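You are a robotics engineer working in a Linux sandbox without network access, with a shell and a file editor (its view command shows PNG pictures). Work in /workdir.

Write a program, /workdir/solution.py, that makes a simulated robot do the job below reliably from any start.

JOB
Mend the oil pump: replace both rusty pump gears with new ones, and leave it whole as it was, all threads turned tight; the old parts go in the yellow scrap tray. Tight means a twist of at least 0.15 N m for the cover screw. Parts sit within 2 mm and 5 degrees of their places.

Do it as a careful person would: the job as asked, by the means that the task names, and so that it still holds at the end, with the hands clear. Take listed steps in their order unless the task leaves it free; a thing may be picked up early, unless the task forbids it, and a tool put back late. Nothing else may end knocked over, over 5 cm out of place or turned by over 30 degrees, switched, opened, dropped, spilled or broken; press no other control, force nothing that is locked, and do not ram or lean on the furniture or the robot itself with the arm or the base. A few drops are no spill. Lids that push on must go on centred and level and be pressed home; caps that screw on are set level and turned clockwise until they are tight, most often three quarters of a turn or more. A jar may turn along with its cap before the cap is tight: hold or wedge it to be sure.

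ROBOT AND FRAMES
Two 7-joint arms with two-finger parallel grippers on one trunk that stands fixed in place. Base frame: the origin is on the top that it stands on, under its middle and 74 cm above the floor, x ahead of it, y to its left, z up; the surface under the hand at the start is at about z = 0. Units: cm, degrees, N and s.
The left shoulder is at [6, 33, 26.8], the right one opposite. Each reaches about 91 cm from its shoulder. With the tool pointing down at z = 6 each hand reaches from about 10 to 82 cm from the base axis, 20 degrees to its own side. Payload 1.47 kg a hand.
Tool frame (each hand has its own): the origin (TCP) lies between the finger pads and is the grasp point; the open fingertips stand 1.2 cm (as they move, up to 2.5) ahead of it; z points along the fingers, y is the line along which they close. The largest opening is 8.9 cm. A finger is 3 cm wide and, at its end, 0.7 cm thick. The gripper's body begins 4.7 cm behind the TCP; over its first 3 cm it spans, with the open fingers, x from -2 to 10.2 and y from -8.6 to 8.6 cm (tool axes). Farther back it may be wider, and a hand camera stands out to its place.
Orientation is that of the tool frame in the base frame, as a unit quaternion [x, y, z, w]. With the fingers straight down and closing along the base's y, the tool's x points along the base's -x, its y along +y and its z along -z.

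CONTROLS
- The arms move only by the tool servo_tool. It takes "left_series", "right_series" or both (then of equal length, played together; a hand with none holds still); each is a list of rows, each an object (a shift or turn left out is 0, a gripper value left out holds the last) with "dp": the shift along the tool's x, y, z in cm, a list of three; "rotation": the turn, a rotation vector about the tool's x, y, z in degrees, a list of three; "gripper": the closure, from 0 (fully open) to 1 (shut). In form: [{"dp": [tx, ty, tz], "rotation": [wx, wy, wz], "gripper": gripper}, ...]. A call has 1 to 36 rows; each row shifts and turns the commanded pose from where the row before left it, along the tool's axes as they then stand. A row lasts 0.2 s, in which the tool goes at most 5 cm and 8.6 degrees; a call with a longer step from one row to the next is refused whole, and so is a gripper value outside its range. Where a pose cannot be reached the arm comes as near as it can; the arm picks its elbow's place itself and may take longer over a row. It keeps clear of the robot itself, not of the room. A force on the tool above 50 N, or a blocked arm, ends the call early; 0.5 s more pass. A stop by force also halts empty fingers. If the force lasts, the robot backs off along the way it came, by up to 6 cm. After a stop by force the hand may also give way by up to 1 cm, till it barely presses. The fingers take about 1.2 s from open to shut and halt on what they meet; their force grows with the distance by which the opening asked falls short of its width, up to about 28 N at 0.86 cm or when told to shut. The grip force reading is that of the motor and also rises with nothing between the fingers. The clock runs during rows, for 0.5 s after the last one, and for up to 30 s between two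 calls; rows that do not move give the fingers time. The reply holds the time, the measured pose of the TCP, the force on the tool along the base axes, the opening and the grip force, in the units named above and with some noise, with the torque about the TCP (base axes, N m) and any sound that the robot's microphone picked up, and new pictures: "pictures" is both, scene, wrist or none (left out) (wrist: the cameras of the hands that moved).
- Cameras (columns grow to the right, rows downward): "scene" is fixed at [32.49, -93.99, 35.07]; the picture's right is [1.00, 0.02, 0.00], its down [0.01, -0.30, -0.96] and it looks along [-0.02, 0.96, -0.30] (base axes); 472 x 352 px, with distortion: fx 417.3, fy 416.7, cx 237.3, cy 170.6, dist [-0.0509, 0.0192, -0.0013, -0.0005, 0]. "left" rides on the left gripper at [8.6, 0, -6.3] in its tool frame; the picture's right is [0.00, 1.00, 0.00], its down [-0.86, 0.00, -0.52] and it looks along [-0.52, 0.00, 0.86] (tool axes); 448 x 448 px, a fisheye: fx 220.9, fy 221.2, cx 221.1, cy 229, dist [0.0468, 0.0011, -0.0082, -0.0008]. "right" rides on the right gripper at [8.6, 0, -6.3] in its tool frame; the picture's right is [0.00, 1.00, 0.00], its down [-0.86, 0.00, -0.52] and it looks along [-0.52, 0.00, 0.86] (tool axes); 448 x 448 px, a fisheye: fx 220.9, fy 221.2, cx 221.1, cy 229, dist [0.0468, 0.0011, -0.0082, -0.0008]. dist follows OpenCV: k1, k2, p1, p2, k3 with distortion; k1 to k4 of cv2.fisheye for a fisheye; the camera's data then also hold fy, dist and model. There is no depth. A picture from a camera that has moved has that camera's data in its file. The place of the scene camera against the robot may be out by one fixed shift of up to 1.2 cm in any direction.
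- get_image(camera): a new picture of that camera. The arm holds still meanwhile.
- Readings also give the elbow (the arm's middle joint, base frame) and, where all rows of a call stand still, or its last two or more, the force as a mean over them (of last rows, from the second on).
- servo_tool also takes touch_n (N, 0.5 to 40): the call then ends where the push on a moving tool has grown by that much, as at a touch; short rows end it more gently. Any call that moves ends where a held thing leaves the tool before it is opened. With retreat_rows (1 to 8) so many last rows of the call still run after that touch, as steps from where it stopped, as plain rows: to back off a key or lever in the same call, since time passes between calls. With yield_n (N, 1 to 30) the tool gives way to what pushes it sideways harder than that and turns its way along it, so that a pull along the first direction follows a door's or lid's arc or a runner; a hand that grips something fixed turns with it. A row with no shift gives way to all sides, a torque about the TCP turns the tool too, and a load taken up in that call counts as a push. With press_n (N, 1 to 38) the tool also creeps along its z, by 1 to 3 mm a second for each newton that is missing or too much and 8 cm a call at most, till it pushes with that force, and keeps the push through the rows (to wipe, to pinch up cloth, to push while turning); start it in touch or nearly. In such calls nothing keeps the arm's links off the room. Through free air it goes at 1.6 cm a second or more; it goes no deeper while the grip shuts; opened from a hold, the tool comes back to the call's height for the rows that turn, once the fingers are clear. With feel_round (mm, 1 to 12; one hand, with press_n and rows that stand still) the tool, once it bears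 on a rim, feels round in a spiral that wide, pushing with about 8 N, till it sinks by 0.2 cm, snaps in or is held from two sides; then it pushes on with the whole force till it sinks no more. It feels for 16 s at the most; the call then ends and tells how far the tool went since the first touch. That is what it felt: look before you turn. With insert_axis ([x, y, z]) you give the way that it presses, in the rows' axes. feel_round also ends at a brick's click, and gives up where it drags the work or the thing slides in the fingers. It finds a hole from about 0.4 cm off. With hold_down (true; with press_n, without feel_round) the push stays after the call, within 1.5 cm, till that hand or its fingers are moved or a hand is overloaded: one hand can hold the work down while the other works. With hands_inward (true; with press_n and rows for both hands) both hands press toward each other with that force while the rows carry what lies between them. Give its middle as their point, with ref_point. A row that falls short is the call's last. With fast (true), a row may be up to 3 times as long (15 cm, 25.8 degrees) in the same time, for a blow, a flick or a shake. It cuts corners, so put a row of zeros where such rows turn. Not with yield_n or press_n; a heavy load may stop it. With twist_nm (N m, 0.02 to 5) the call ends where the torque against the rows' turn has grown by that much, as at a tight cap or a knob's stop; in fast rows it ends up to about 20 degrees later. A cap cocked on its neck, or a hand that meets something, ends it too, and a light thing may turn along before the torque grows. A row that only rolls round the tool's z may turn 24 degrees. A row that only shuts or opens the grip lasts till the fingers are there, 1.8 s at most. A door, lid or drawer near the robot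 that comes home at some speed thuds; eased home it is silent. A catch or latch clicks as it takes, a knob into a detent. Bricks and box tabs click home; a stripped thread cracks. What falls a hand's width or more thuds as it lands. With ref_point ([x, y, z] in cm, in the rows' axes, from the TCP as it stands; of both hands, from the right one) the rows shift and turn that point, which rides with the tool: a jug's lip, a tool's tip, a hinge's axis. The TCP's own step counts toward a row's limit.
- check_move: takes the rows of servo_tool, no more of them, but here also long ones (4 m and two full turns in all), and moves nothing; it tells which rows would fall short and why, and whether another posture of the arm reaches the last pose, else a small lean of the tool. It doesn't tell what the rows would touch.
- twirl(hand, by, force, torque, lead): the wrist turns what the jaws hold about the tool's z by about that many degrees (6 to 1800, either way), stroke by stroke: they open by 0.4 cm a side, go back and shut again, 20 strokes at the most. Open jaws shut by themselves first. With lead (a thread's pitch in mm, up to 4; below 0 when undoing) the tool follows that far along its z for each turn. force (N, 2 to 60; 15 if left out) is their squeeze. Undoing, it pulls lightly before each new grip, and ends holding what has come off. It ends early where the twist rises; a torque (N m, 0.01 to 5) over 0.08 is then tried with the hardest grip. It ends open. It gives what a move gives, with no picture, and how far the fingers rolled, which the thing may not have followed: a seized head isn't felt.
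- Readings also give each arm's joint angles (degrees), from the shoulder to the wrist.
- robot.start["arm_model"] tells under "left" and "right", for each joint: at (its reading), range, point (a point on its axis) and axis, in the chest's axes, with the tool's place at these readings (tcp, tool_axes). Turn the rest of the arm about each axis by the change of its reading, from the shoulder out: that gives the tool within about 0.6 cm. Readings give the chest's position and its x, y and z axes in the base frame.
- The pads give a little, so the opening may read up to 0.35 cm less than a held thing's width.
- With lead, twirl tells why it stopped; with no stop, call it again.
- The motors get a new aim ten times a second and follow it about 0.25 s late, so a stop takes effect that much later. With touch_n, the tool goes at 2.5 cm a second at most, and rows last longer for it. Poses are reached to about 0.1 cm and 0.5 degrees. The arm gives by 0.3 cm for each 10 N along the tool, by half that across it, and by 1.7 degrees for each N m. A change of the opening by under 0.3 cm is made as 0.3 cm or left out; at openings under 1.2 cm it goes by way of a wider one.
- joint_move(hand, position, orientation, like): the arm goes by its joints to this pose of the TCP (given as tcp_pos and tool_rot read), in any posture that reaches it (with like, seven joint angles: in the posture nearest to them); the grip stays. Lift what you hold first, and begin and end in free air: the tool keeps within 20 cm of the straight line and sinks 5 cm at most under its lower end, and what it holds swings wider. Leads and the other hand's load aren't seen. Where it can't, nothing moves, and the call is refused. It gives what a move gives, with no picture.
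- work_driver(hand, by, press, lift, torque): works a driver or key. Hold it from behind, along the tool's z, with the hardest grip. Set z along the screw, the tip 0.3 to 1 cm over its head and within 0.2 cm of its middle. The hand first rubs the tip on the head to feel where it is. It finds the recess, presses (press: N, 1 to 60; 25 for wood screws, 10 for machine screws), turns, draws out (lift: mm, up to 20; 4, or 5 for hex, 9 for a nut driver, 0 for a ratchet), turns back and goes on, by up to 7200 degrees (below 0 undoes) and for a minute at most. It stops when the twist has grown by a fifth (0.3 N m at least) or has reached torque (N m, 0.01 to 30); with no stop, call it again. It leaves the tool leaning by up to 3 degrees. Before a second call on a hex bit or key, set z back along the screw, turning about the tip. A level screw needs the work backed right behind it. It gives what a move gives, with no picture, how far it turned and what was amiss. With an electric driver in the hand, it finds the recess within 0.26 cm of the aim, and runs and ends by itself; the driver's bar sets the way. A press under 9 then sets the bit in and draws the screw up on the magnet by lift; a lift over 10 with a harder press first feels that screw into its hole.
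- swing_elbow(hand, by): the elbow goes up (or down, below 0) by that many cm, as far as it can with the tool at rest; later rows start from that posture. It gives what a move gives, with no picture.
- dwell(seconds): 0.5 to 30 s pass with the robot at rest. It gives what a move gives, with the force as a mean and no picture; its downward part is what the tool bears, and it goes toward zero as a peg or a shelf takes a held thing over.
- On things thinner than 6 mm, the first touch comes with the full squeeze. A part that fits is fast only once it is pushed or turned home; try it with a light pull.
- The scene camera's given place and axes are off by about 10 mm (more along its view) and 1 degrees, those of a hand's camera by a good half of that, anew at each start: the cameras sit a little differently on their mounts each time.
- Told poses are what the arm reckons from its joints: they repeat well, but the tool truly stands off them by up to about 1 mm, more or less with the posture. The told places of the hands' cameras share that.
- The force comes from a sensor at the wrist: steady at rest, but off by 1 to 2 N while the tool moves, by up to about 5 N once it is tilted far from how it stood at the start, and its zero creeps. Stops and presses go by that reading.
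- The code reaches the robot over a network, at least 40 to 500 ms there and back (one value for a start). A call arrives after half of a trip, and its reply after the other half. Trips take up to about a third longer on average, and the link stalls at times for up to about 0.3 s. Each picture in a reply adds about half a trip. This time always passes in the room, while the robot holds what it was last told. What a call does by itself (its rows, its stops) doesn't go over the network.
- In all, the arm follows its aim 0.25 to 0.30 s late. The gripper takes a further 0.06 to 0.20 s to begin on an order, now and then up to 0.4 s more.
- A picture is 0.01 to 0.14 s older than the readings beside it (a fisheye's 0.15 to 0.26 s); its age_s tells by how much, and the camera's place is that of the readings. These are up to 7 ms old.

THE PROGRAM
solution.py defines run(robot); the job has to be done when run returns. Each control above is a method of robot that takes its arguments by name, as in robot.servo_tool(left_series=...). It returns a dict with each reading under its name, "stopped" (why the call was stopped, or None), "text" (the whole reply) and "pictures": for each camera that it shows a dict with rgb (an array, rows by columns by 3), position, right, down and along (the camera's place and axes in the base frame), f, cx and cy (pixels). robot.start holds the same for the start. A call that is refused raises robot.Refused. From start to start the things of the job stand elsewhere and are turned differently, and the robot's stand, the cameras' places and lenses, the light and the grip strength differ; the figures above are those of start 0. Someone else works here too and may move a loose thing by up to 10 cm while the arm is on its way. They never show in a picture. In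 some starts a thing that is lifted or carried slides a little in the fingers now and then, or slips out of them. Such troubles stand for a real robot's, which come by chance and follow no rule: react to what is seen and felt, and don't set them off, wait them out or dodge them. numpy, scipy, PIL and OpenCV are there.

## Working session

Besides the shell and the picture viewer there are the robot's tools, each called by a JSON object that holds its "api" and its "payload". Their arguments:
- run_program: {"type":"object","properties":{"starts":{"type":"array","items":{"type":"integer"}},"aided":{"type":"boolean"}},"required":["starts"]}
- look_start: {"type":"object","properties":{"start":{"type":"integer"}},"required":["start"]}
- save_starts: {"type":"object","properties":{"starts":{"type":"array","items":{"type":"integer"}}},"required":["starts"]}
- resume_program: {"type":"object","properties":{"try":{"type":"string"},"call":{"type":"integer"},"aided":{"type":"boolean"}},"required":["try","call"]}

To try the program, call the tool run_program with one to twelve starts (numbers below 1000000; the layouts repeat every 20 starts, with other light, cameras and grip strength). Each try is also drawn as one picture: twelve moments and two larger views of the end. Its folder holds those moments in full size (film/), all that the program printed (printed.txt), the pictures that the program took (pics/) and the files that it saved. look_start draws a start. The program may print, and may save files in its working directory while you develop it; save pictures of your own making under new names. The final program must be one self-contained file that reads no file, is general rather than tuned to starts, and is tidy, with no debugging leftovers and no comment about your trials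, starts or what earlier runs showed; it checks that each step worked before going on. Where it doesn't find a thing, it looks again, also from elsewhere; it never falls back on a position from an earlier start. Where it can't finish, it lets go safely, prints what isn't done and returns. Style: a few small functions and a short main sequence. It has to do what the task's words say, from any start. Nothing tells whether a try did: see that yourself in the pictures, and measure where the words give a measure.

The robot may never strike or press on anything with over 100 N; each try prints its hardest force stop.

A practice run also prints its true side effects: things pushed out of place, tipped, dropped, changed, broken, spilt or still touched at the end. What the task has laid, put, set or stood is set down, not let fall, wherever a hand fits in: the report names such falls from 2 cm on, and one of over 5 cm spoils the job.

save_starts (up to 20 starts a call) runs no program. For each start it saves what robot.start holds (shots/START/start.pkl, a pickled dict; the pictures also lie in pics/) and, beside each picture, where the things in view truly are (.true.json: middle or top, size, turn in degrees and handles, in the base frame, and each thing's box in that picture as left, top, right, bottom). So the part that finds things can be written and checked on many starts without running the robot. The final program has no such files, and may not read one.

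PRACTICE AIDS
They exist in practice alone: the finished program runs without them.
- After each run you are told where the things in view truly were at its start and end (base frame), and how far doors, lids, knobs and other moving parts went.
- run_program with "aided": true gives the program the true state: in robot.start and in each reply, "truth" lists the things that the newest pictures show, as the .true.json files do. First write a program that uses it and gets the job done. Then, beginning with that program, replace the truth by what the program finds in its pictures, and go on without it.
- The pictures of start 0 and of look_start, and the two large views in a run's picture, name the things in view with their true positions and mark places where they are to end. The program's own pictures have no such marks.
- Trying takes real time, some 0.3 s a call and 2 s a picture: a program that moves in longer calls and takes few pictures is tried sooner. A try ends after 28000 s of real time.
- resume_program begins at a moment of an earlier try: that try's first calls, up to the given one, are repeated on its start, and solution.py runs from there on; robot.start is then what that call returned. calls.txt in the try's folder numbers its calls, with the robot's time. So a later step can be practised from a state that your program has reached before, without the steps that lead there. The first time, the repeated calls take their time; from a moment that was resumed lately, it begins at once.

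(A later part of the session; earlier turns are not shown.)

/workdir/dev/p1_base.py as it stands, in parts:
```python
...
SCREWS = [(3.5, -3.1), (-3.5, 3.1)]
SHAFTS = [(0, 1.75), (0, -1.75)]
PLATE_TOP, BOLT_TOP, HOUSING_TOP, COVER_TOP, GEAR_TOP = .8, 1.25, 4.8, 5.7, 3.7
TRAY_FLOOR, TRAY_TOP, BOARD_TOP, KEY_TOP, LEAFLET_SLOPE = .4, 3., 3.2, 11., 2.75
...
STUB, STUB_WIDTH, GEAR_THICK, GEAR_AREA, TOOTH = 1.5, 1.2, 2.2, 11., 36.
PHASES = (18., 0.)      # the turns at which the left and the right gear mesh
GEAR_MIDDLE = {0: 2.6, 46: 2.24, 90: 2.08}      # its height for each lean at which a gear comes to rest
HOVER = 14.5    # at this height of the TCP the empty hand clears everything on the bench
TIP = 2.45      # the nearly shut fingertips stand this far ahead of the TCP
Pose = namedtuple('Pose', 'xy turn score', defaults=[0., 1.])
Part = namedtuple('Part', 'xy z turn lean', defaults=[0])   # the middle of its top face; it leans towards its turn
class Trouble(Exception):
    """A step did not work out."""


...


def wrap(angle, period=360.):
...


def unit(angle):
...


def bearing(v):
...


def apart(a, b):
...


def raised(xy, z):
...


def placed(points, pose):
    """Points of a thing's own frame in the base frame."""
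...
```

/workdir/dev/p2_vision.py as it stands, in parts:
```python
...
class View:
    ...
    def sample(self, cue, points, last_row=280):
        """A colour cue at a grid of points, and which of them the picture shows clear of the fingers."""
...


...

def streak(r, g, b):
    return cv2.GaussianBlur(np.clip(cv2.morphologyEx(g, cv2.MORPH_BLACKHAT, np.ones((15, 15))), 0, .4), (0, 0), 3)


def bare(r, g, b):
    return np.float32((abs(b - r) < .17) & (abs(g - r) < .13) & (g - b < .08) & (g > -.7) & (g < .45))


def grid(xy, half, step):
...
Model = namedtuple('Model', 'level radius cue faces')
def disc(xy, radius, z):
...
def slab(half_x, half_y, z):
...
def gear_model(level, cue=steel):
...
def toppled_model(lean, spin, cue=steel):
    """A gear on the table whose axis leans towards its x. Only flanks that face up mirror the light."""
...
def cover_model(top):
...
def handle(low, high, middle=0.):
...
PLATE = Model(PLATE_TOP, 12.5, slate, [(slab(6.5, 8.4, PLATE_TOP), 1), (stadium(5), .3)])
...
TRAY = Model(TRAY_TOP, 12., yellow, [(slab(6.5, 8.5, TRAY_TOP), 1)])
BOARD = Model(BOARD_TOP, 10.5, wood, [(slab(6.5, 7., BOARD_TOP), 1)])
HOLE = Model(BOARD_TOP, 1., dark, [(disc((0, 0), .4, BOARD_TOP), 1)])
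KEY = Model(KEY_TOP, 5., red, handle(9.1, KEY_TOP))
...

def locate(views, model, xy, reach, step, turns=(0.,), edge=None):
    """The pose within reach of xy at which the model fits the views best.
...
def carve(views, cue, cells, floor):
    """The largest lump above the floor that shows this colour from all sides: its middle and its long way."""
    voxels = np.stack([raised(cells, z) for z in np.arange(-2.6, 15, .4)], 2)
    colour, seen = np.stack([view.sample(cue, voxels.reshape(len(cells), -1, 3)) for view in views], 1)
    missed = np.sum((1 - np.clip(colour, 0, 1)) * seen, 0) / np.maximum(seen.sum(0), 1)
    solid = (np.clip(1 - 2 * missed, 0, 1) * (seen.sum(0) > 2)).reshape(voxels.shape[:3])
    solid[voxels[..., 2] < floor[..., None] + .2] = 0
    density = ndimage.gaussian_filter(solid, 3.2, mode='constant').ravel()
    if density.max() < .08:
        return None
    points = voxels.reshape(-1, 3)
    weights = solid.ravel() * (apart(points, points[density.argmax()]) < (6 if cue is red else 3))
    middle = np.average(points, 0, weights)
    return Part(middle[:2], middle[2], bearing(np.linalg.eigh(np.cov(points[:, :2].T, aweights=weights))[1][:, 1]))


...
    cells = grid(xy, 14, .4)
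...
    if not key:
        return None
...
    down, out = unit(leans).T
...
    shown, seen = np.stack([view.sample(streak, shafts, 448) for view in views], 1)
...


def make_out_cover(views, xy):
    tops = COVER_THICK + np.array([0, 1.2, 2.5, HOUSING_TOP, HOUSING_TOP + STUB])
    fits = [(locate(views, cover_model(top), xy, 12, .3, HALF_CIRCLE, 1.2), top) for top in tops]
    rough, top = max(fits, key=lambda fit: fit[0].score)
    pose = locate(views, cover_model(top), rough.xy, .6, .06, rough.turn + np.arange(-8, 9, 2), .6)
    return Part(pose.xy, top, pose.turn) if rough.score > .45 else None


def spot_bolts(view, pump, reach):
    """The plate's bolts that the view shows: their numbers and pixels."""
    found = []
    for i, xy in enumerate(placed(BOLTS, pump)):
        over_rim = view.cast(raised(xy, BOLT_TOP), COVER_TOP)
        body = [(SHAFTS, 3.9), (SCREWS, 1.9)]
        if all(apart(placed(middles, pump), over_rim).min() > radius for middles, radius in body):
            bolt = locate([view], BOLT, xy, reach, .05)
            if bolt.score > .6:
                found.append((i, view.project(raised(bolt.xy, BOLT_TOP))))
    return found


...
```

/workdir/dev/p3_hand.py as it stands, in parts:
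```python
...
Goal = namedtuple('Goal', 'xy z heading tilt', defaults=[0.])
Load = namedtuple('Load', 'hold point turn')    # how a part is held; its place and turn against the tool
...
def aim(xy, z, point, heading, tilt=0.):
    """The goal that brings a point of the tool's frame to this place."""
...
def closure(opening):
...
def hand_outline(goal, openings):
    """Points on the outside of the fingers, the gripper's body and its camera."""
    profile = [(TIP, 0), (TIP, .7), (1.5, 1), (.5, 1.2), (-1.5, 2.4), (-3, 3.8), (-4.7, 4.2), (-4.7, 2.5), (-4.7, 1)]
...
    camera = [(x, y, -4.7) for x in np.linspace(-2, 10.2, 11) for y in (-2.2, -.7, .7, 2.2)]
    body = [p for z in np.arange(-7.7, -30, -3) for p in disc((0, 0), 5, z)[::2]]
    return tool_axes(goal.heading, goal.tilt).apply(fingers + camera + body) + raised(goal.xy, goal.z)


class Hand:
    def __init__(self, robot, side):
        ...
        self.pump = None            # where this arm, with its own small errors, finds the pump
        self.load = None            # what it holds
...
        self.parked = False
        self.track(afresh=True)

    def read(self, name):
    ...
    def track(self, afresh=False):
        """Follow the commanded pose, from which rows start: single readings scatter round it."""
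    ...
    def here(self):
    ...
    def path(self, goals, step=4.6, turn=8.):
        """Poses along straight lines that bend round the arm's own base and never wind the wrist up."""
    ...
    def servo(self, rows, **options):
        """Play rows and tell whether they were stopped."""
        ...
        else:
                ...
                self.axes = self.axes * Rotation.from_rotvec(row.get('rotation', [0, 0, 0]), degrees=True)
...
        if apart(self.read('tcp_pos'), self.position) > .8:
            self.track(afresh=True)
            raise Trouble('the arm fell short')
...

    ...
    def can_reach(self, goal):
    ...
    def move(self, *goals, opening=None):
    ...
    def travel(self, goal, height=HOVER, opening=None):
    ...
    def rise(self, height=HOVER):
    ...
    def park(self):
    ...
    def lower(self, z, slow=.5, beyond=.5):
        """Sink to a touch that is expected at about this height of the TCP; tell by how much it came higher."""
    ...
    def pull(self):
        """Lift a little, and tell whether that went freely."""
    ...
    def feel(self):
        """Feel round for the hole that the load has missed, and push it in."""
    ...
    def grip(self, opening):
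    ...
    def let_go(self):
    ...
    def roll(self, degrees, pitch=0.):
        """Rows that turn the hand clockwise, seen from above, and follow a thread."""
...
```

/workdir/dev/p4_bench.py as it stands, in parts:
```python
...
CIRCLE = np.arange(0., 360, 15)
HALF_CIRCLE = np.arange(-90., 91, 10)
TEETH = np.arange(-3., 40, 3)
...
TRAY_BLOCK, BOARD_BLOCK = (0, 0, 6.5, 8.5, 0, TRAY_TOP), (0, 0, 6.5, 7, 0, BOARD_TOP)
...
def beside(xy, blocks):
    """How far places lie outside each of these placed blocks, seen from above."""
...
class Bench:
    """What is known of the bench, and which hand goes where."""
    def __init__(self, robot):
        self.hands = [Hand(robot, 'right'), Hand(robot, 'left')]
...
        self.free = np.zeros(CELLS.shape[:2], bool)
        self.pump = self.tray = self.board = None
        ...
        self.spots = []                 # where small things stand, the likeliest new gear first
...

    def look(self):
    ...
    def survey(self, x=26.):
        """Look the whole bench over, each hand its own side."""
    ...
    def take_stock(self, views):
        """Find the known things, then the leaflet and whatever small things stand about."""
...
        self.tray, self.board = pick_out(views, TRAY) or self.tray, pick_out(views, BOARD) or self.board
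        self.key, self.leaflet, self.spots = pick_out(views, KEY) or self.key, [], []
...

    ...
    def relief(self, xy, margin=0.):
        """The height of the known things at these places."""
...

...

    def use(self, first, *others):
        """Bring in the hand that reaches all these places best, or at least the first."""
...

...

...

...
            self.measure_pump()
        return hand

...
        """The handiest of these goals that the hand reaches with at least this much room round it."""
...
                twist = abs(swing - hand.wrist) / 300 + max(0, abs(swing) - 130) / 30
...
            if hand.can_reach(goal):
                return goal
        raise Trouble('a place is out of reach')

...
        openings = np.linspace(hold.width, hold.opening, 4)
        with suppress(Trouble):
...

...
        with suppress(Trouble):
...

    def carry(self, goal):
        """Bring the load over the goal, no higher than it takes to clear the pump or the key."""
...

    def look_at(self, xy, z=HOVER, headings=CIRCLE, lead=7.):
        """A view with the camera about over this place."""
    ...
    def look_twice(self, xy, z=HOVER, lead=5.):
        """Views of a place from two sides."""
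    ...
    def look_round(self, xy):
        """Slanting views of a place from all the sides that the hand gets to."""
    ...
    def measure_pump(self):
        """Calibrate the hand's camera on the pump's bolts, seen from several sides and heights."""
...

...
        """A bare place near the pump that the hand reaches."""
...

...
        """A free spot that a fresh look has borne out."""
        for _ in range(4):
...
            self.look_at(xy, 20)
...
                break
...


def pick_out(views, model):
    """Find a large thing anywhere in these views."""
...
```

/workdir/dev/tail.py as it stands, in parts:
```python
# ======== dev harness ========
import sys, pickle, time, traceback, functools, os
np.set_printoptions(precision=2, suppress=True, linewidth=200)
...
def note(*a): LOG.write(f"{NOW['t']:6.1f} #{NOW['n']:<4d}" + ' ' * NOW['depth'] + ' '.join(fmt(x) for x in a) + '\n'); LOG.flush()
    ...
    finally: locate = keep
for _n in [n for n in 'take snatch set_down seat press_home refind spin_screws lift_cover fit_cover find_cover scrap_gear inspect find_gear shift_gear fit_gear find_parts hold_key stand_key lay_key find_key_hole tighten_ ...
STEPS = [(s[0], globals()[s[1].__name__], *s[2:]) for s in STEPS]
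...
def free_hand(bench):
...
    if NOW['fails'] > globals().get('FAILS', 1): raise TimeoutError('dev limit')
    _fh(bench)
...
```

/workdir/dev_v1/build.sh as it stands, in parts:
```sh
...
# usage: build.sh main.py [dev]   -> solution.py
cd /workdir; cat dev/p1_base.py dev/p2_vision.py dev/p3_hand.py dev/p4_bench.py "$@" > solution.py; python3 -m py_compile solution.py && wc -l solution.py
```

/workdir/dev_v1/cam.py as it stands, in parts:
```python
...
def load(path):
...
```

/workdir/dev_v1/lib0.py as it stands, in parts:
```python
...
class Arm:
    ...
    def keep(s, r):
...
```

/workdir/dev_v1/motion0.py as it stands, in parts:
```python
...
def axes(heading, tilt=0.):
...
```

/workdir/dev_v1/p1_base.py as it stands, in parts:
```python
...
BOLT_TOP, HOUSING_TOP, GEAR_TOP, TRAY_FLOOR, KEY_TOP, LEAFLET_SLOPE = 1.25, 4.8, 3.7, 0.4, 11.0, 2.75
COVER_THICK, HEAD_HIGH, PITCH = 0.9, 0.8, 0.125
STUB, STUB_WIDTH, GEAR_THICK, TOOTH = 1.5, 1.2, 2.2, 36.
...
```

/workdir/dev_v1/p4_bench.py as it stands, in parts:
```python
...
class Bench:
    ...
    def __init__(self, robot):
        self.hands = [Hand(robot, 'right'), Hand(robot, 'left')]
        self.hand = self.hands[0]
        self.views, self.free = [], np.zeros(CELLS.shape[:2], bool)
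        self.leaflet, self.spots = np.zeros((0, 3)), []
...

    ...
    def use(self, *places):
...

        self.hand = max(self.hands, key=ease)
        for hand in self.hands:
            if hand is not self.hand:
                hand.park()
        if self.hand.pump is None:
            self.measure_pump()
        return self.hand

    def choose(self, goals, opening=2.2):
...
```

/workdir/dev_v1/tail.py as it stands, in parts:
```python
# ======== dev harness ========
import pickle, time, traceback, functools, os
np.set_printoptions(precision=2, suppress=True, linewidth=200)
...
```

```bash
cd /workdir; cp -r dev /tmp/dev_bak_$(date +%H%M); python3 - <<'E'
def sub(p, pairs):
    s=open(p).read()
    for a,b in pairs:
        assert s.count(a)==1,(p,a,s.count(a))
        s=s.replace(a,b)
    open(p,'w').write(s)
def between(p,a,b,new):
    s=open(p).read(); i=s.index(a); j=s.index(b,i); open(p,'w').write(s[:i]+new+s[j:])
sub('dev/p1_base.py',[('''    """A step did not work out."""
''','''    """A step did not work out."""


class Lost(Exception):
    """A thing is nowhere on the bench."""
'''),("COVER_THICK, HEAD_HIGH, PITCH = 0.9, 0.8, 0.125","COVER_THICK, HEAD_HIGH, PITCH, HANDLE_RADIUS = .9, .8, .125, .9")])
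sub('dev/p2_vision.py',[("np.arange(.2, 13, .4)","np.arange(-2.6, 15, .4)"),
('''def bare(r, g, b):''','''def streak(r, g, b):
    return cv2.GaussianBlur(np.clip(cv2.morphologyEx(g, cv2.MORPH_BLACKHAT, np.ones((15, 15))), 0, .4), (0, 0), 3)


def bare(r, g, b):'''),
("LYING_KEY = Model(.9, 7., dark, [(slab(5, .27, .9), .8), *handle(.1, 1.7, -4.4)])",
 "LYING_KEY = Model(HANDLE_RADIUS, 7., dark, [(slab(5.2, .27, HANDLE_RADIUS), .8), *handle(.1, 1.7, -4.4)])"),
('''def spot_bolts(''','''def make_out_key(views, xy):
    """The middle of the key's handle. The shaft, a dark streak, leans from straight down towards the turn."""
    cells = grid(xy, 14, .4)
    key = carve(views, red, cells, np.full(cells.shape[:2], -9.))
    if not key:
        return None
    leans = np.arange(-178.5, 180, 3)
    down, out = unit(leans).T
    ways = raised(out[:, None] * unit(key.turn + 90), -down)
    shafts = raised(key.xy, key.z) + np.linspace(2, 9.5, 16)[:, None, None] * ways
    shown, seen = np.stack([view.sample(streak, shafts, 448) for view in views], 1)
    fits = np.sum(np.sqrt(shown.clip(0)) * seen, (0, 1)) / (seen.sum((0, 1)) + 5) * (shafts[-1, :, 2] > -1.5)
    lean = leans[fits.argmax()]
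    return Part(key.xy, max(key.z + .3, HANDLE_RADIUS), key.turn + 90 * np.sign(lean), abs(lean))


def make_out_cover(views, xy):
    tops = COVER_THICK + np.array([0, 1.2, 2.5, HOUSING_TOP, HOUSING_TOP + STUB])
    fits = [(locate(views, cover_model(top), xy, 12, .3, HALF_CIRCLE, 1.2), top) for top in tops]
    rough, top = max(fits, key=lambda fit: fit[0].score)
    pose = locate(views, cover_model(top), rough.xy, .6, .06, rough.turn + np.arange(-8, 9, 2), .6)
    return Part(pose.xy, top, pose.turn) if rough.score > .45 else None


def spot_bolts(''')])
sub('dev/p3_hand.py',[('''    fingers = [(x, side * (opening / 2 + out), z) for x in np.linspace(-1.5, 1.5, 5) for side in (-1, 1)
               for opening in np.ravel(openings) for z, out in profile]
''','''    fingers = [(x, side * (opening / 2 + out), z - (max(opening - 1.8, 0) / 6.4) ** 2) for x in np.linspace(-1.5, 1.5, 5)
               for side in (-1, 1) for opening in np.ravel(openings) for z, out in profile]
'''),("for z in (-7.7, -10, -13, -17) for p in disc((0, 0), 5, z)]","for z in np.arange(-7.7, -30, -3) for p in disc((0, 0), 5, z)[::2]]"),
('''        self.load = None            # what it holds
''','''        self.load = None            # what it holds
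        self.trail = None           # where the part that it went for was last
'''),
('''        if apart(self.read('tcp_pos'), self.position) > .8:
''','''        if self.load:
            self.trail = self.position[:2]
        if apart(self.read('tcp_pos'), self.position) > .8:
''')])
sub('dev/p4_bench.py',[("        self.hand = self.hands[0]\n","        self.hand = self.carrier = self.hands[0]    # the hand at work, and the one that last went for a part\n"),
("        self.stray = None               # where a new gear was last, as long as it is not accounted for\n","        self.stray = False              # whether a new gear has been taken up and is not yet accounted for\n"),
('''        if not self.pump:
            self.pump = pick_out(views, PLATE)
            self.cover = self.pump and Part(self.pump.xy, COVER_TOP, self.pump.turn)
''','''        self.pump = self.pump or pick_out(views, PLATE)
'''),
('''        points, blocks = hand_outline(goal, openings), self.blocks()
        blocks = blocks[beside(goal.xy, blocks) < 20]
        return np.maximum(beside(points[:, :2], blocks), points[:, 2:] - blocks[:, 5]).min(initial=9)
''','''        points = hand_outline(goal, openings)
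        blocks = blocks[beside(goal.xy, blocks) < 16 + abs(goal.tilt) / 4]
        above = points[:, 2:] - blocks[:, 5]
        return np.maximum(beside(points[:, :2], blocks), above).min(initial=9 if points[:, 2].min() > .1 else 0)
'''),
("    def clearance(self, goal, openings):\n","    def clearance(self, goal, openings, blocks):\n"),
('''        self.hand = max(self.hands, key=ease)
        for hand in self.hands:
            if hand is not self.hand:
                hand.park()
        if self.hand.pump is None:
            self.measure_pump()
        return self.hand
''','''        return self.call_in(max(self.hands, key=ease))

    def other(self, hand):
        return self.hands[hand is self.hands[0]]

    def call_in(self, hand):
        self.other(hand).park()
        self.hand = hand
        if hand.pump is None:
            self.measure_pump()
        return hand
'''),
("    def free_spot(self, room=8.5):","    def free_spot(self, room=12.):"),
('''    def clear_spot(self):
        """A free spot that a fresh look has borne out."""
        for _ in range(4):
            xy = self.free_spot()
            self.look_at(xy, 20)
            if apart(xy, self.free_spot()) < 2.5:
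                break
        return self.free_spot()
''','''    def clear_spot(self, room=12.):
        """A free spot that a fresh look has borne out."""
        for _ in range(4):
            xy = self.free_spot(room)
            self.look_at(xy, 20)
            if apart(xy, self.free_spot(room)) < 2.5:
                break
        return self.free_spot(room)
''')])
between('dev/p4_bench.py','    def choose(','    def carry(','''    def choose(self, goals, openings=2.2, room=-9., costs=0.):
        """The handiest of these goals that the hand reaches with at least this much room round it."""
        hand, blocks, options = self.hand, self.blocks(), []
        for goal, cost in zip(goals, np.broadcast_to(costs, len(goals))):
            swing, slack = hand.swing(goal), hand.slack(goal.xy - .4 * goal.tilt * unit(goal.heading))
            if abs(swing) < 168 and slack > -14 and (clearance := self.clearance(goal, openings, blocks)) > room:
                twist = abs(swing - hand.wrist) / 300 + max(0, abs(swing) - 130) / 30
                options.append((cost + twist - min(2.5, clearance) - min(4, slack) / 2, goal))
        for _, goal in sorted(options, key=lambda option: option[0])[:16]:
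            if hand.can_reach(goal):
                return goal
        raise Trouble('a place is out of reach')

    def choose_grip(self, goals, hold, costs=0.):
        """A grip with room for the fingers all the way in; the other hand is called in if this one has none."""
        openings = np.linspace(hold.width, hold.opening, 4)
        with suppress(Trouble):
            return self.choose(goals, openings, .05, costs)
        self.call_in(self.other(self.hand))
        return self.choose(goals, openings, .05, costs)

''')
E
cat > dev/p5_job.py <<'E'


# ---------------------------------------------------------------- handling
# A way to hold a part: the grip's width and its play, the opening to come with, how far the part reaches below
# its top face, whether the fingertips rest on that face (it then hangs level), and how unsure its height is.

Hold = namedtuple('Hold', 'width play opening below rests doubt')
BY_STUB = Hold(1.2, .3, 2.3, 3.7, True, .4)
BY_STUB_ASLANT = Hold(1.2, .3, 3.2, 3.7, False, .4)
BY_TEETH = Hold(4.1, 2.5, 7.2, 3.5, False, 1.2)
BY_RIDGE = Hold(2.1, .5, 3.6, 1.4, True, 1.5)
BY_HANDLE = Hold(1.8, .3, 3.6, 10.6, False, .4)
BY_ONE_ARM = Hold(2., 1., 4.6, 9.6, False, 1.2)
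BY_BOTH_ENDS = Hold(7.5, .5, 8.87, 9.7, False, .4)
PLACES = [np.array([x, y]) for x in (15., 38.) for y in (-57., -34., -11., 11., 34., 57.)]


def grasp(hand, hold, goal):
    """Shut the fingers on a part, and tell how much higher than expected they came to rest."""
    hand.travel(goal._replace(z=max(HOVER, goal.z + 3)), opening=hold.opening)
    early = hand.lower(goal.z, slow=hold.doubt + .1, beyond=(hold.doubt + .1) * hold.rests)
    if abs(early) > hold.doubt or abs(hand.grip(0) - hold.width) > hold.play:
        hand.grip(hold.opening)
        raise Trouble('the fingers did not get hold of a part')
    return early


def take(bench, hold, part, goal):
    hand = bench.carrier = bench.hand
    hand.trail = part.xy
    top = raised(part.xy, part.z + grasp(hand, hold, goal) * hold.rests)
    point = hand.axes.inv().apply(top - hand.read('tcp_pos')) * [1, 0, 1]
    hand.load = Load(hold, point, part.turn - hand.here.heading)
    if not hand.pull():
        hand.lower(goal.z)
        hand.let_go()
        raise Trouble('a part did not come free')


def snatch(bench, hold, lump, headings=CIRCLE):
    """Take a part whose pose is only roughly known, with the fingers as low and as upright as there is room."""
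    options = [(aim(lump.xy, tips, (0, 0, TIP), heading, tilt), 3 * abs(tips - lump.z + 1.5) + abs(tilt) / 12)
               for tips in np.arange(max(lump.z - 1.5, .3), lump.z + 1.3, .4)
               for heading in headings for tilt in (0, -20, 20)]
    goals, costs = zip(*options)
    take(bench, hold, lump, bench.choose_grip(goals, hold, costs))


def bring(bench, xy, z, turns, tilt):
    """Carry the load over a place, in the handiest of these turns; tell the goal that would put it there."""
    hand = bench.hand
    goals = [aim(xy, z, hand.load.point, turn - hand.load.turn, tilt) for turn in turns]
    goal = bench.choose(goals, hand.read('width') + 1.1)
    bench.carry(goal)
    return goal


def set_down(bench, xy, z, turns=CIRCLE, tilt=0., doubt=1.5):
    """Lower the load till it stands, let go, and tell how it stands."""
    hand = bench.hand
    goal = bring(bench, xy, z, turns, tilt)
    if hand.lower(goal.z, slow=doubt, beyond=1.) > doubt + .3:
        raise Trouble('something is in the way')
    part = Part(xy, z, goal.heading + hand.load.turn)
    hand.let_go()
    hand.rise()
    if bench.stray:
        bench.spots, bench.stray = [xy, *bench.spots], False
    return part


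def seat(bench, xy, z, turns, tilt=0.):
    """Lower the load into its place and let go. It may have slid down in the fingers by a centimetre."""
    hand = bench.hand
    for _ in range(3):
        goal = bring(bench, xy, z, turns, tilt)
        if hand.lower(goal.z, slow=3.) > .25:
            hand.feel()
        if hand.here.z < goal.z + 1.1:
            return hand.let_go()
        hand.pull()
    raise Trouble('a part would not go into its place')


def press_home(hand, top):
    """Press on a part's face with the open fingers, and check that it has gone right down."""
    if hand.lower(top + TIP) > .2:
        hand.servo([{}] * 8, press_n=10)
    early = hand.here.z - top - TIP
    hand.rise()
    if early > .4:
        raise Trouble('a part stands proud of its place')


# ---------------------------------------------------------------- finding things again

def refind(bench, model, pose, z):
    """A large thing's pose now; it may have been moved."""
    for reach in (12, 3):
        rough = locate([bench.look_at(pose.xy, z)], model, pose.xy, reach, .3, pose.turn + HALF_CIRCLE)
        shift, pose = apart(rough.xy, pose.xy), rough
        if shift < 2.5:
            break
    if pose.score < .35:
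        raise Trouble('a thing was not found where it had been')
    return pose


def search(bench, finder, places):
    """Look round one place after another, and yield what the finder makes out there."""
    for xy in places:
        for _ in range(3):
            bench.use(xy, bench.pump.xy)
            views = bench.look_round(xy)
            part = finder(views, xy) if len(views) > 2 else None
            if not part or apart(part.xy, xy) < 7:
                break
            xy = part.xy
        if part:
            bench.use(part.xy, bench.pump.xy)
            yield part


def outward_from(xy):
    return [xy, *sorted(PLACES, key=lambda place: apart(place, xy))]


def find(bench, finder, name, xy=None):
    """Search the bench for a thing, beginning at this place or else where a hand last had it."""
    for part in search(bench, finder, outward_from(bench.carrier.trail if xy is None else xy)):
        return part
    raise Lost(f'{name} was found nowhere')


def gear_finder(bench, cue):
    """Rust in the tray is no find, and steel on steel can't be made out."""
    def finder(views, xy):
        cells = grid(xy, 14, .4)
        floor = bench.relief(cells, .2)
        hidden = ~np.isin(floor, (0, PLATE_TOP, BOARD_TOP)) if cue is grey else floor == TRAY_TOP
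        return carve(views, cue, cells, floor + 99 * hidden)

    return finder


# ---------------------------------------------------------------- the cover and its screws

def find_cover(bench):
    xy, bench.cover = bench.cover and bench.cover.xy, None
    bench.cover = find(bench, make_out_cover, 'the cover', xy)


def take_cover(bench, cover):
    goals = [aim(cover.xy, cover.z, (0, 0, TIP), cover.turn + side) for side in (-90, 90)]
    goal, bench.cover = bench.choose(goals, BY_RIDGE.opening), None
    take(bench, BY_RIDGE, cover, goal)


def spin_screws(bench, sense):
    """Turn both screws right out or in with the fingertips, which slip on a head that has come down."""
    hand = bench.use(bench.pump.xy)
    for xy in placed(SCREWS, hand.pump):
        hand.travel(Goal(xy, HOVER, bearing(xy - hand.base) + 140 * sense), opening=1.9)
        if hand.lower(COVER_TOP + TIP + .2, slow=1.4, beyond=0) > .4:
            raise Trouble('the fingers did not get round a screw')
        for _ in range(6):
            if abs(hand.grip(0) - 1.3) > .3:
                raise Trouble('there is no screw between the fingers')
            hand.servo(hand.roll(280 * sense, PITCH))
            hand.servo([{'gripper': closure(1.9)}] + hand.roll(-280 * sense, PITCH))


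def lift_cover(bench):
    """Undo the screws and put the cover aside with them still in their holes."""
    if not bench.cover:
        find_cover(bench)
    cover = bench.cover
    on_pump = cover.z == COVER_TOP and apart(cover.xy, bench.pump.xy) < .5
    hand = bench.use(cover.xy, bench.pump.xy)
    spot = bench.clear_spot(8.5)
    if on_pump:
        spin_screws(bench, -1)
        cover = Part(hand.pump.xy, COVER_TOP, hand.pump.turn)
    take_cover(bench, cover)
    bench.cover = set_down(bench, spot, COVER_THICK, doubt=1.5 if on_pump else 4)


def fit_cover(bench):
    find_cover(bench)
    if bench.cover.z > COVER_THICK or bench.hand.slack(bench.pump.xy) < 0:
        lift_cover(bench)
        find_cover(bench)
    hand = bench.hand
    take_cover(bench, bench.cover)
    seat(bench, hand.pump.xy, COVER_TOP, [hand.pump.turn])
    bench.cover = Part(hand.pump.xy, COVER_TOP, hand.pump.turn)
    press_home(hand, COVER_TOP)


# ---------------------------------------------------------------- the key

def find_key_hole(bench):
    bench.board = refind(bench, BOARD, bench.board, 24)
    views = bench.look_twice(bench.board.xy, 17, 7)
    holes = [locate(views, HOLE, bench.board.xy + 4.2 * unit(turn), .9, .05, [turn])
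             for turn in bench.board.turn + np.arange(0, 360, 90)]
    return max(holes, key=lambda hole: hole.score)


def end_grip(key, side=0, tilt=55, x=-1):
    """Where the hand grips both ends of the key's handle; by default it leans back far enough to stand it up."""
    return aim(key.xy, key.z, (x, 0, 1.15), key.turn + side, tilt)


def lay_key(bench, key):
    """Lay a key flat on a clear spot, pointing a way in which it can be stood up."""
    spot = bench.clear_spot()
    handy = bench.choose([end_grip(Part(spot - 3 * unit(turn), HANDLE_RADIUS, turn)) for turn in CIRCLE], 8.87)
    spot, turns = spot - 3 * unit(handy.heading), handy.heading + np.array([0, -15, 15])
    options = [(end_grip(key, side, tilt, x), np.sign(lean - tilt) * 90 - lean + tilt)
               for side, lean in ((0, key.lean), (180, -key.lean)) for tilt in (-20, 0, 20, 40, 55)
               for x in (-1, 0, 1) if 25 < lean - tilt < 126 or -100 < lean - tilt < -62]
    with suppress(Trouble):
        goal = bench.choose_grip([goal for goal, _ in options], BY_BOTH_ENDS)
        tilt = np.clip(next(tilt for option, tilt in options if option is goal), -20, 55)
        take(bench, BY_BOTH_ENDS, key, goal)
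    for side in (-90, 90):
        with suppress(Trouble):
            if not bench.hand.load:
                arm, tilt = key._replace(xy=key.xy + 2.3 * unit(key.turn + side)), 0
                snatch(bench, BY_ONE_ARM, arm, [key.turn - 90, key.turn + 90])
    if not bench.hand.load:
        raise Trouble('the key could not be taken up')
    set_down(bench, spot, HANDLE_RADIUS, turns, tilt, doubt=10)


def stand_key(bench, key):
    """Stand a key that lies flat in its hole."""
    pose = locate(bench.look_twice(key.xy + 3 * unit(key.turn)), LYING_KEY, key.xy + 4.4 * unit(key.turn),
                  .8, .05, key.turn + np.arange(-6, 7, 1.5), .8)
    key = Part(pose.xy - 4.4 * unit(pose.turn), HANDLE_RADIUS, pose.turn)
    bench.home = find_key_hole(bench)
    take(bench, BY_BOTH_ENDS, key, end_grip(key))
    seat(bench, bench.home.xy, KEY_TOP - HANDLE_RADIUS, CIRCLE, end_grip(key).tilt - 90)
    bench.hand.rise(18)


def find_key(bench):
    """Find a key that has fallen, and get it to stand in its hole again."""
    for _ in range(6):
        key = find(bench, make_out_key, 'the key')
        if key.lean < 8 and abs(key.z + HANDLE_RADIUS - KEY_TOP) < .7:
            return Pose(key.xy, key.turn)
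        if abs(key.lean - 90) < 6 and key.z < 1.3 and bench.use(key.xy, bench.board.xy).slack(bench.board.xy) > 0 \
                and bench.allows(end_grip(key), BY_BOTH_ENDS):
            stand_key(bench, key)
        else:
            lay_key(bench, key)
    raise Trouble('the key would not stand up')


def hold_key(bench):
    """Take the key out of its hole. It may lean a little there, so its tip is taken to lie at the hole."""
    if bench.hand.load:
        return
    rough, bench.key = bench.key or find_key(bench), None
    bench.carrier = bench.use(rough.xy, bench.pump.xy)
    bench.carrier.trail = rough.xy
    rough = refind(bench, KEY, rough, 26)
    key = locate(bench.look_twice(rough.xy, 20, 7), KEY, rough.xy, 1, .05, rough.turn + np.arange(-8, 9, 2), 1.)
    goals = [aim(key.xy, KEY_TOP, (0, 0, .4), key.turn + side) for side in (-90, 90)]
    if not bench.home or apart(bench.home.xy, key.xy) > 1:
        bench.home = key
    take(bench, BY_HANDLE, Part(bench.home.xy, KEY_TOP, key.turn), bench.choose(goals, BY_HANDLE.opening))


def tighten_screw(bench, index):
    hold_key(bench)
    hand = bench.hand
    xy = placed(SCREWS[index], hand.pump)
    turn = bearing(xy - hand.base) + 60 + hand.load.turn
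    goal = bring(bench, xy, COVER_TOP + HEAD_HIGH + BY_HANDLE.below, turn + np.array([-20, 0, 20]), 0)
    hand.lower(goal.z, slow=1.)
    hand.move(hand.here._replace(z=hand.here.z + .8))
    for _ in range(2):
        hand.readings = hand.robot.work_driver(hand=hand.side, by=2200, press=10, lift=5, torque=.35)
        hand.track(afresh=True)
        if hand.readings['stopped']:
            break
    tight = 'twist' in str(hand.readings['stopped'])
    hand.pull()
    if not tight:
        raise Trouble('the key did not get a screw tight')


def return_key(bench):
    hold_key(bench)
    seat(bench, bench.home.xy, KEY_TOP, [bench.home.turn, bench.home.turn + 180])
    bench.key = refind(bench, KEY, bench.home, 24)


# ---------------------------------------------------------------- the gears

def stub_grip(gear, heading, tilt=0.):
    """Where the hand grips the upper stub, with the fingers' lowest edge just at the gear's face."""
    slant = np.radians(tilt + gear.lean * np.cos(np.radians(heading - gear.turn)))
    sin, cos = abs(np.sin(slant)), np.cos(slant)
    along, gap = 1.5 - 2.1 * sin, .2 * bool(gear.lean or tilt)
    point = np.sign(slant) * (along * cos - 1.5 - gap * sin), 0, TIP + along * sin + gap * cos
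    return aim(gear.xy, gear.z, point, heading, tilt)


def over_stub(bench, gear):
    return bench.choose([stub_grip(gear, heading) for heading in CIRCLE])


def seated_gear(bench, index, cue):
    """The gear of this colour that sits on a shaft's place in the pump, if there is one."""
    hand = bench.use(bench.pump.xy, bench.tray.xy) if cue is ruddy else bench.use(bench.pump.xy)
    xy = placed(SHAFTS[index], hand.pump)
    pose = locate(bench.look_twice(xy), gear_model(HOUSING_TOP, cue), xy, .6, .05, TEETH, .5)
    return Part(xy, HOUSING_TOP, pose.turn) if pose.score > .4 and apart(pose.xy, xy) < .3 else None


def count_scrap(bench):
    """How many gears the tray holds, going by how much of its floor is covered."""
    bench.use(bench.tray.xy, bench.pump.xy)
    bench.tray = refind(bench, TRAY, bench.tray, 24)
    cells = grid(bench.tray.xy, 11, .1)
    inside = beside(cells, np.array([(*bench.tray.xy, *TRAY_BLOCK[2:], bench.tray.turn)]))[..., 0] < -.6
    shown, _ = bench.look_at(bench.tray.xy, 24).sample(yellow, raised(cells, TRAY_TOP))
    return round(np.sum(shown[inside] < .5) * .01 / GEAR_AREA)


def scrap_gear(bench, index):
    if count_scrap(bench) > index:
        return
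    gear = seated_gear(bench, index, ruddy)
    if gear:
        take(bench, BY_STUB, gear, over_stub(bench, gear))
    else:
        snatch(bench, BY_TEETH, find(bench, gear_finder(bench, rust), 'an old gear'))
    set_down(bench, placed(2 * np.array(SHAFTS[index]), bench.tray), TRAY_FLOOR + GEAR_TOP - 1.1 * (not gear))
    if count_scrap(bench) <= index:
        raise Trouble('an old gear is not in the tray')


def gear_at(middle, lean, turn):
    up = GEAR_THICK / 2 * unit(90 - lean)
    return Part(middle + up[0] * unit(turn), GEAR_MIDDLE[lean] + up[1], turn, lean)


def inspect(bench, xy):
    """The gear that stands or lies on the table near this place, if there is one."""
    bench.use(xy, bench.pump.xy)
    views = bench.look_twice(xy)
    rough = locate(views, gear_model(GEAR_TOP), xy, 3, .15, TEETH, .6)
    pose = locate(views, gear_model(GEAR_TOP), rough.xy, .4, .05, TEETH, .5)
    if pose.score > .65:
        return gear_at(pose.xy, 0, pose.turn)
    views += bench.look_round(xy)
    fits = [(locate(views, toppled_model(lean, spin), xy, 3, .15, np.arange(0, turns, 8.), .7), lean)
            for lean, turns in ((46, 368), (90, 188)) for spin in (0, 12, 24)]
    pose, lean = max(fits, key=lambda fit: fit[0].score)
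    return gear_at(pose.xy, lean, pose.turn) if pose.score > .3 else None


def clear_out(bench, lump):
    """Move a gear that lies anyhow to a free spot, and point it away from the arm."""
    snatch(bench, BY_TEETH, lump)
    spot = bench.free_spot()
    turns = bearing(spot - bench.hand.base) + np.arange(-45, 46, 15) if lump.lean else CIRCLE
    set_down(bench, spot, GEAR_MIDDLE[46], turns, doubt=2.5)


def fetch_stray(bench):
    """Bring a new gear from wherever it has got to into the clear. On the pump the fingers feel for it."""
    places, finder = outward_from(bench.carrier.trail), gear_finder(bench, grey)
    for lump in search(bench, finder, [places[0]]):
        return clear_out(bench, lump)
    for y in (1.75, -1.75, 3.8, -3.8):
        try:
            bench.use(bench.pump.xy)
            return clear_out(bench, Part(placed((0, y), bench.pump), 6., 0))
        except Trouble:
            if bench.hand.here.z > 10 or bench.hand.load:
                raise
    for lump in search(bench, finder, places[1:]):
        return clear_out(bench, lump)
    bench.stray = False


def find_gear(bench):
    for attempt in range(3):
        if bench.stray:
            fetch_stray(bench)
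        while bench.spots:
            with suppress(Trouble):
                gear = inspect(bench, bench.spots.pop(0))
                if gear:
                    return gear
        bench.survey(26. + 6 * attempt)
        bench.stray = attempt == 1
    raise Lost('no new gear was found')


def shift_gear(bench, gear):
    """Take a toppled or awkwardly placed gear to a clear spot, raising it by half a right angle at most."""
    bench.stray, spot = True, bench.clear_spot()
    if gear.lean == 90:
        ends = [gear, gear._replace(xy=gear.xy - GEAR_THICK * unit(gear.turn), turn=gear.turn + 180)]
        options = [(end, stub_grip(end, end.turn, tilt), tilt + 44) for end in ends for tilt in (0, -10)]
    elif gear.lean:
        options = [(gear, stub_grip(gear, gear.turn + 180, tilt), tilt - 46) for tilt in (46, 30)]
        options += [(gear, stub_grip(gear, gear.turn, tilt), tilt + 46) for tilt in (0, -10)]
    else:
        outward = bearing(gear.xy - bench.hand.base)
        options = [(gear, stub_grip(gear, outward + swing, -12), -12) for swing in (0, -30, 30)]
    try:
        goal = bench.choose([goal for _, goal, _ in options], BY_STUB_ASLANT.opening, .3)
    except Trouble:
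        middle = gear.xy - np.sin(np.radians(gear.lean)) * GEAR_THICK / 2 * unit(gear.turn)
        return clear_out(bench, gear._replace(xy=middle, z=GEAR_MIDDLE[gear.lean]))
    gear, _, tilt = next(option for option in options if option[1] is goal)
    take(bench, BY_STUB_ASLANT, gear, goal)
    set_down(bench, spot, gear_at(spot, 46 * (gear.lean > 46), 0).z, tilt=tilt)


def insert_gear(bench, index):
    for _ in range(6):
        gear, hand = find_gear(bench), bench.hand
        if not gear.lean and min(hand.slack(gear.xy), hand.slack(bench.pump.xy)) > 0:
            break
        shift_gear(bench, gear)
    else:
        raise Trouble('a new gear would not stand up')
    goal, bench.stray = over_stub(bench, gear), True
    take(bench, BY_STUB, gear, goal)
    seat(bench, placed(SHAFTS[index], hand.pump), HOUSING_TOP, hand.pump.turn + PHASES[index] + np.arange(0, 360, TOOTH))
    press_home(hand, HOUSING_TOP)


def fit_gear(bench, index):
    """Put a new gear in, with its teeth where the old one's were."""
    for _ in range(5):
        gear = seated_gear(bench, index, steel)
        if not gear:
            insert_gear(bench, index)
            continue
        bench.stray, error = False, wrap(gear.turn - bench.pump.turn - PHASES[index], TOOTH)
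        if abs(error) < 2.5:
            return
        grasp(bench.hand, BY_STUB, over_stub(bench, gear))
        bench.hand.servo(bench.hand.roll(error))
        bench.hand.let_go()
    raise Trouble('a new gear does not sit right')


# ---------------------------------------------------------------- the job

def find_parts(bench):
    for x in (26., 32., 20.):
        bench.survey(x)
        if bench.pump and bench.tray and bench.board:
            pump = bench.use(bench.pump.xy).pump
            bench.cover = Part(pump.xy, COVER_TOP, pump.turn)
            bench.key = bench.key or Pose(bench.board.xy)
            return
    raise Lost('the pump, the tray or the board was not seen')


def free_hand(bench):
    """After a mishap: put down what the hand still holds, and draw it back."""
    hand = bench.hand
    if hand.load and hand.load.hold is BY_HANDLE:
        with suppress(Trouble):
            return_key(bench)
    if hand.load:
        set_down(bench, bench.free_spot(), 1., tilt=max(hand.here.tilt, -20), doubt=12)
    hand.let_go()
    hand.rise()


def stand_clear(bench):
    free_hand(bench)
    bench.hand.park()


def persist(bench, step, *arguments):
    """Carry out a step, trying again after mishaps, and tell whether it is done."""
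    for attempt in range(8):
        try:
            if attempt:
                free_hand(bench)
            step(bench, *arguments)
            return True
        except (Trouble, Lost, bench.hand.robot.Refused) as trouble:
            print(f'{step.__name__}: {trouble}')
            if isinstance(trouble, Lost):
                break
    return False


STEPS = [('finding the parts', find_parts),
         ('taking the cover off', lift_cover),
         ('scrapping the left gear', scrap_gear, 0),
         ('scrapping the right gear', scrap_gear, 1),
         ('fitting the new left gear', fit_gear, 0),
         ('fitting the new right gear', fit_gear, 1),
         ('putting the cover on', fit_cover),
         ('running the screws in', spin_screws, 1),
         ('tightening the far screw', tighten_screw, 0),
         ('tightening the near screw', tighten_screw, 1),
         ('putting the key back', return_key)]


def run(robot):
    bench = Bench(robot)
    for number, (_, *step) in enumerate(STEPS):
        if not persist(bench, *step):
            print('Not done:', ', '.join(name for name, *_ in STEPS[number:]))
            break
    persist(bench, stand_clear)
E
python3 - <<'E'
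p='/workdir/dev/p4_bench.py'; s=open(p).read()
s=s.replace('''    def carry(self, goal):''','''    def allows(self, goal, hold):
        with suppress(Trouble):
            return self.choose([goal], (hold.width, hold.opening), .05)

    def carry(self, goal):''')
open(p,'w').write(s)
p='/workdir/dev/p1_base.py'; s=open(p).read().replace("from itertools import chain\n",""); open(p,'w').write(s)
p='/workdir/dev/tail.py'; s=open(p).read()
s=s.replace("fetch_stray insert_gear","fetch_stray clear_out find_key find insert_gear")
s=s.replace("""    NOW['fails'] = NOW.get('fails', 0) + 1
""","""    NOW['fails'] = NOW.get('fails', 0) + (sys._getframe(1).f_code.co_name == 'persist')
""").replace("import pickle,","import sys, pickle,")
open(p,'w').write(s)
E
cat > dev/x3.py <<'E'
# practice only: the key alone - let go of it on purpose during carries, and see how the driver reports a miss
RNG = np.random.default_rng()
FAILS, LIMIT, PLAN = 7, 1700, {'drops': 0}
_carry = Bench.carry
def _dropcarry(self, goal):
    hand = self.hand
    if not (PLAN['drops'] and PLAN.get('when', lambda b: True)(self)): return _carry(self, goal)
    PLAN['drops'] -= 1
    def dropping(*goals, opening=None):
        rows = hand.rows(hand.path(goals, 2.))[:36]
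        k = min(len(rows) - 1, int(RNG.integers(0, 8)))
        rows[k]['gripper'] = closure(hand.read('width') + 1)
        hand.load = None
        hand.servo(rows[:k + 3]); hand.track(afresh=True); hand.trail = hand.position[:2]
        note('DROP', k, len(rows))
        raise Trouble('let go')
    hand.move = dropping
    try: _carry(self, goal)
    finally: del hand.move
Bench.carry = _dropcarry
def drop(n=1, when=lambda b: True): PLAN.update(drops=n, when=when)
E
cat > dev/m_key.py <<'E'
def miss(bench, shift):
    hold_key(bench); hand = bench.hand; keep = hand.load
    hand.load = keep._replace(point=keep.point + (shift, 0, 0))
    with suppress(Trouble): tighten_screw(bench, 0)
    note('MISS', shift)
    if hand.load: hand.load = keep
def run(robot):
    bench = Bench(robot)
    persist(bench, find_parts)
    persist(bench, miss, float(RNG.choice([.3, .45, .6, .9]) * RNG.choice([-1, 1])))
    for i in (0, 1):
        drop()
        if not persist(bench, tighten_screw, i): return
        print('ok', end=' ')
    print(persist(bench, return_key))
E
cat > dev/sum <<'E'
#!/bin/sh
# usage: sum RUN : one-line outline of each start's log
for d in /workdir/runs/$1_*; do echo "== $(basename $d)"; sed -e 's/^ *[0-9.]* #\([0-9]*\) */\1 /' $d/log.txt | grep -v "! choose" | grep -E "^[0-9]+ (DROP|MISS|! (persist|${2:-tighten_screw|return_key|lift_cover|fit_cover|scrap_gear|fit_gear|spin_screws}) |> (lay_key|stand_key|snatch|shift_gear|fetch_stray)|< find )" | sed -e 's/Trouble//' -e 's/ arr(24,)//' -e 's/^\([0-9]* > [a-z_]*\).*/\1/' | cut -c1-70 | tr '\n' '|' | cut -c1-${W:-900}; echo; done
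E
chmod +x dev/sum; dev/build.sh dev/p5_job.py dev/x3.py dev/m_key.py dev/tail.py
```

```text
1404 solution.py
```

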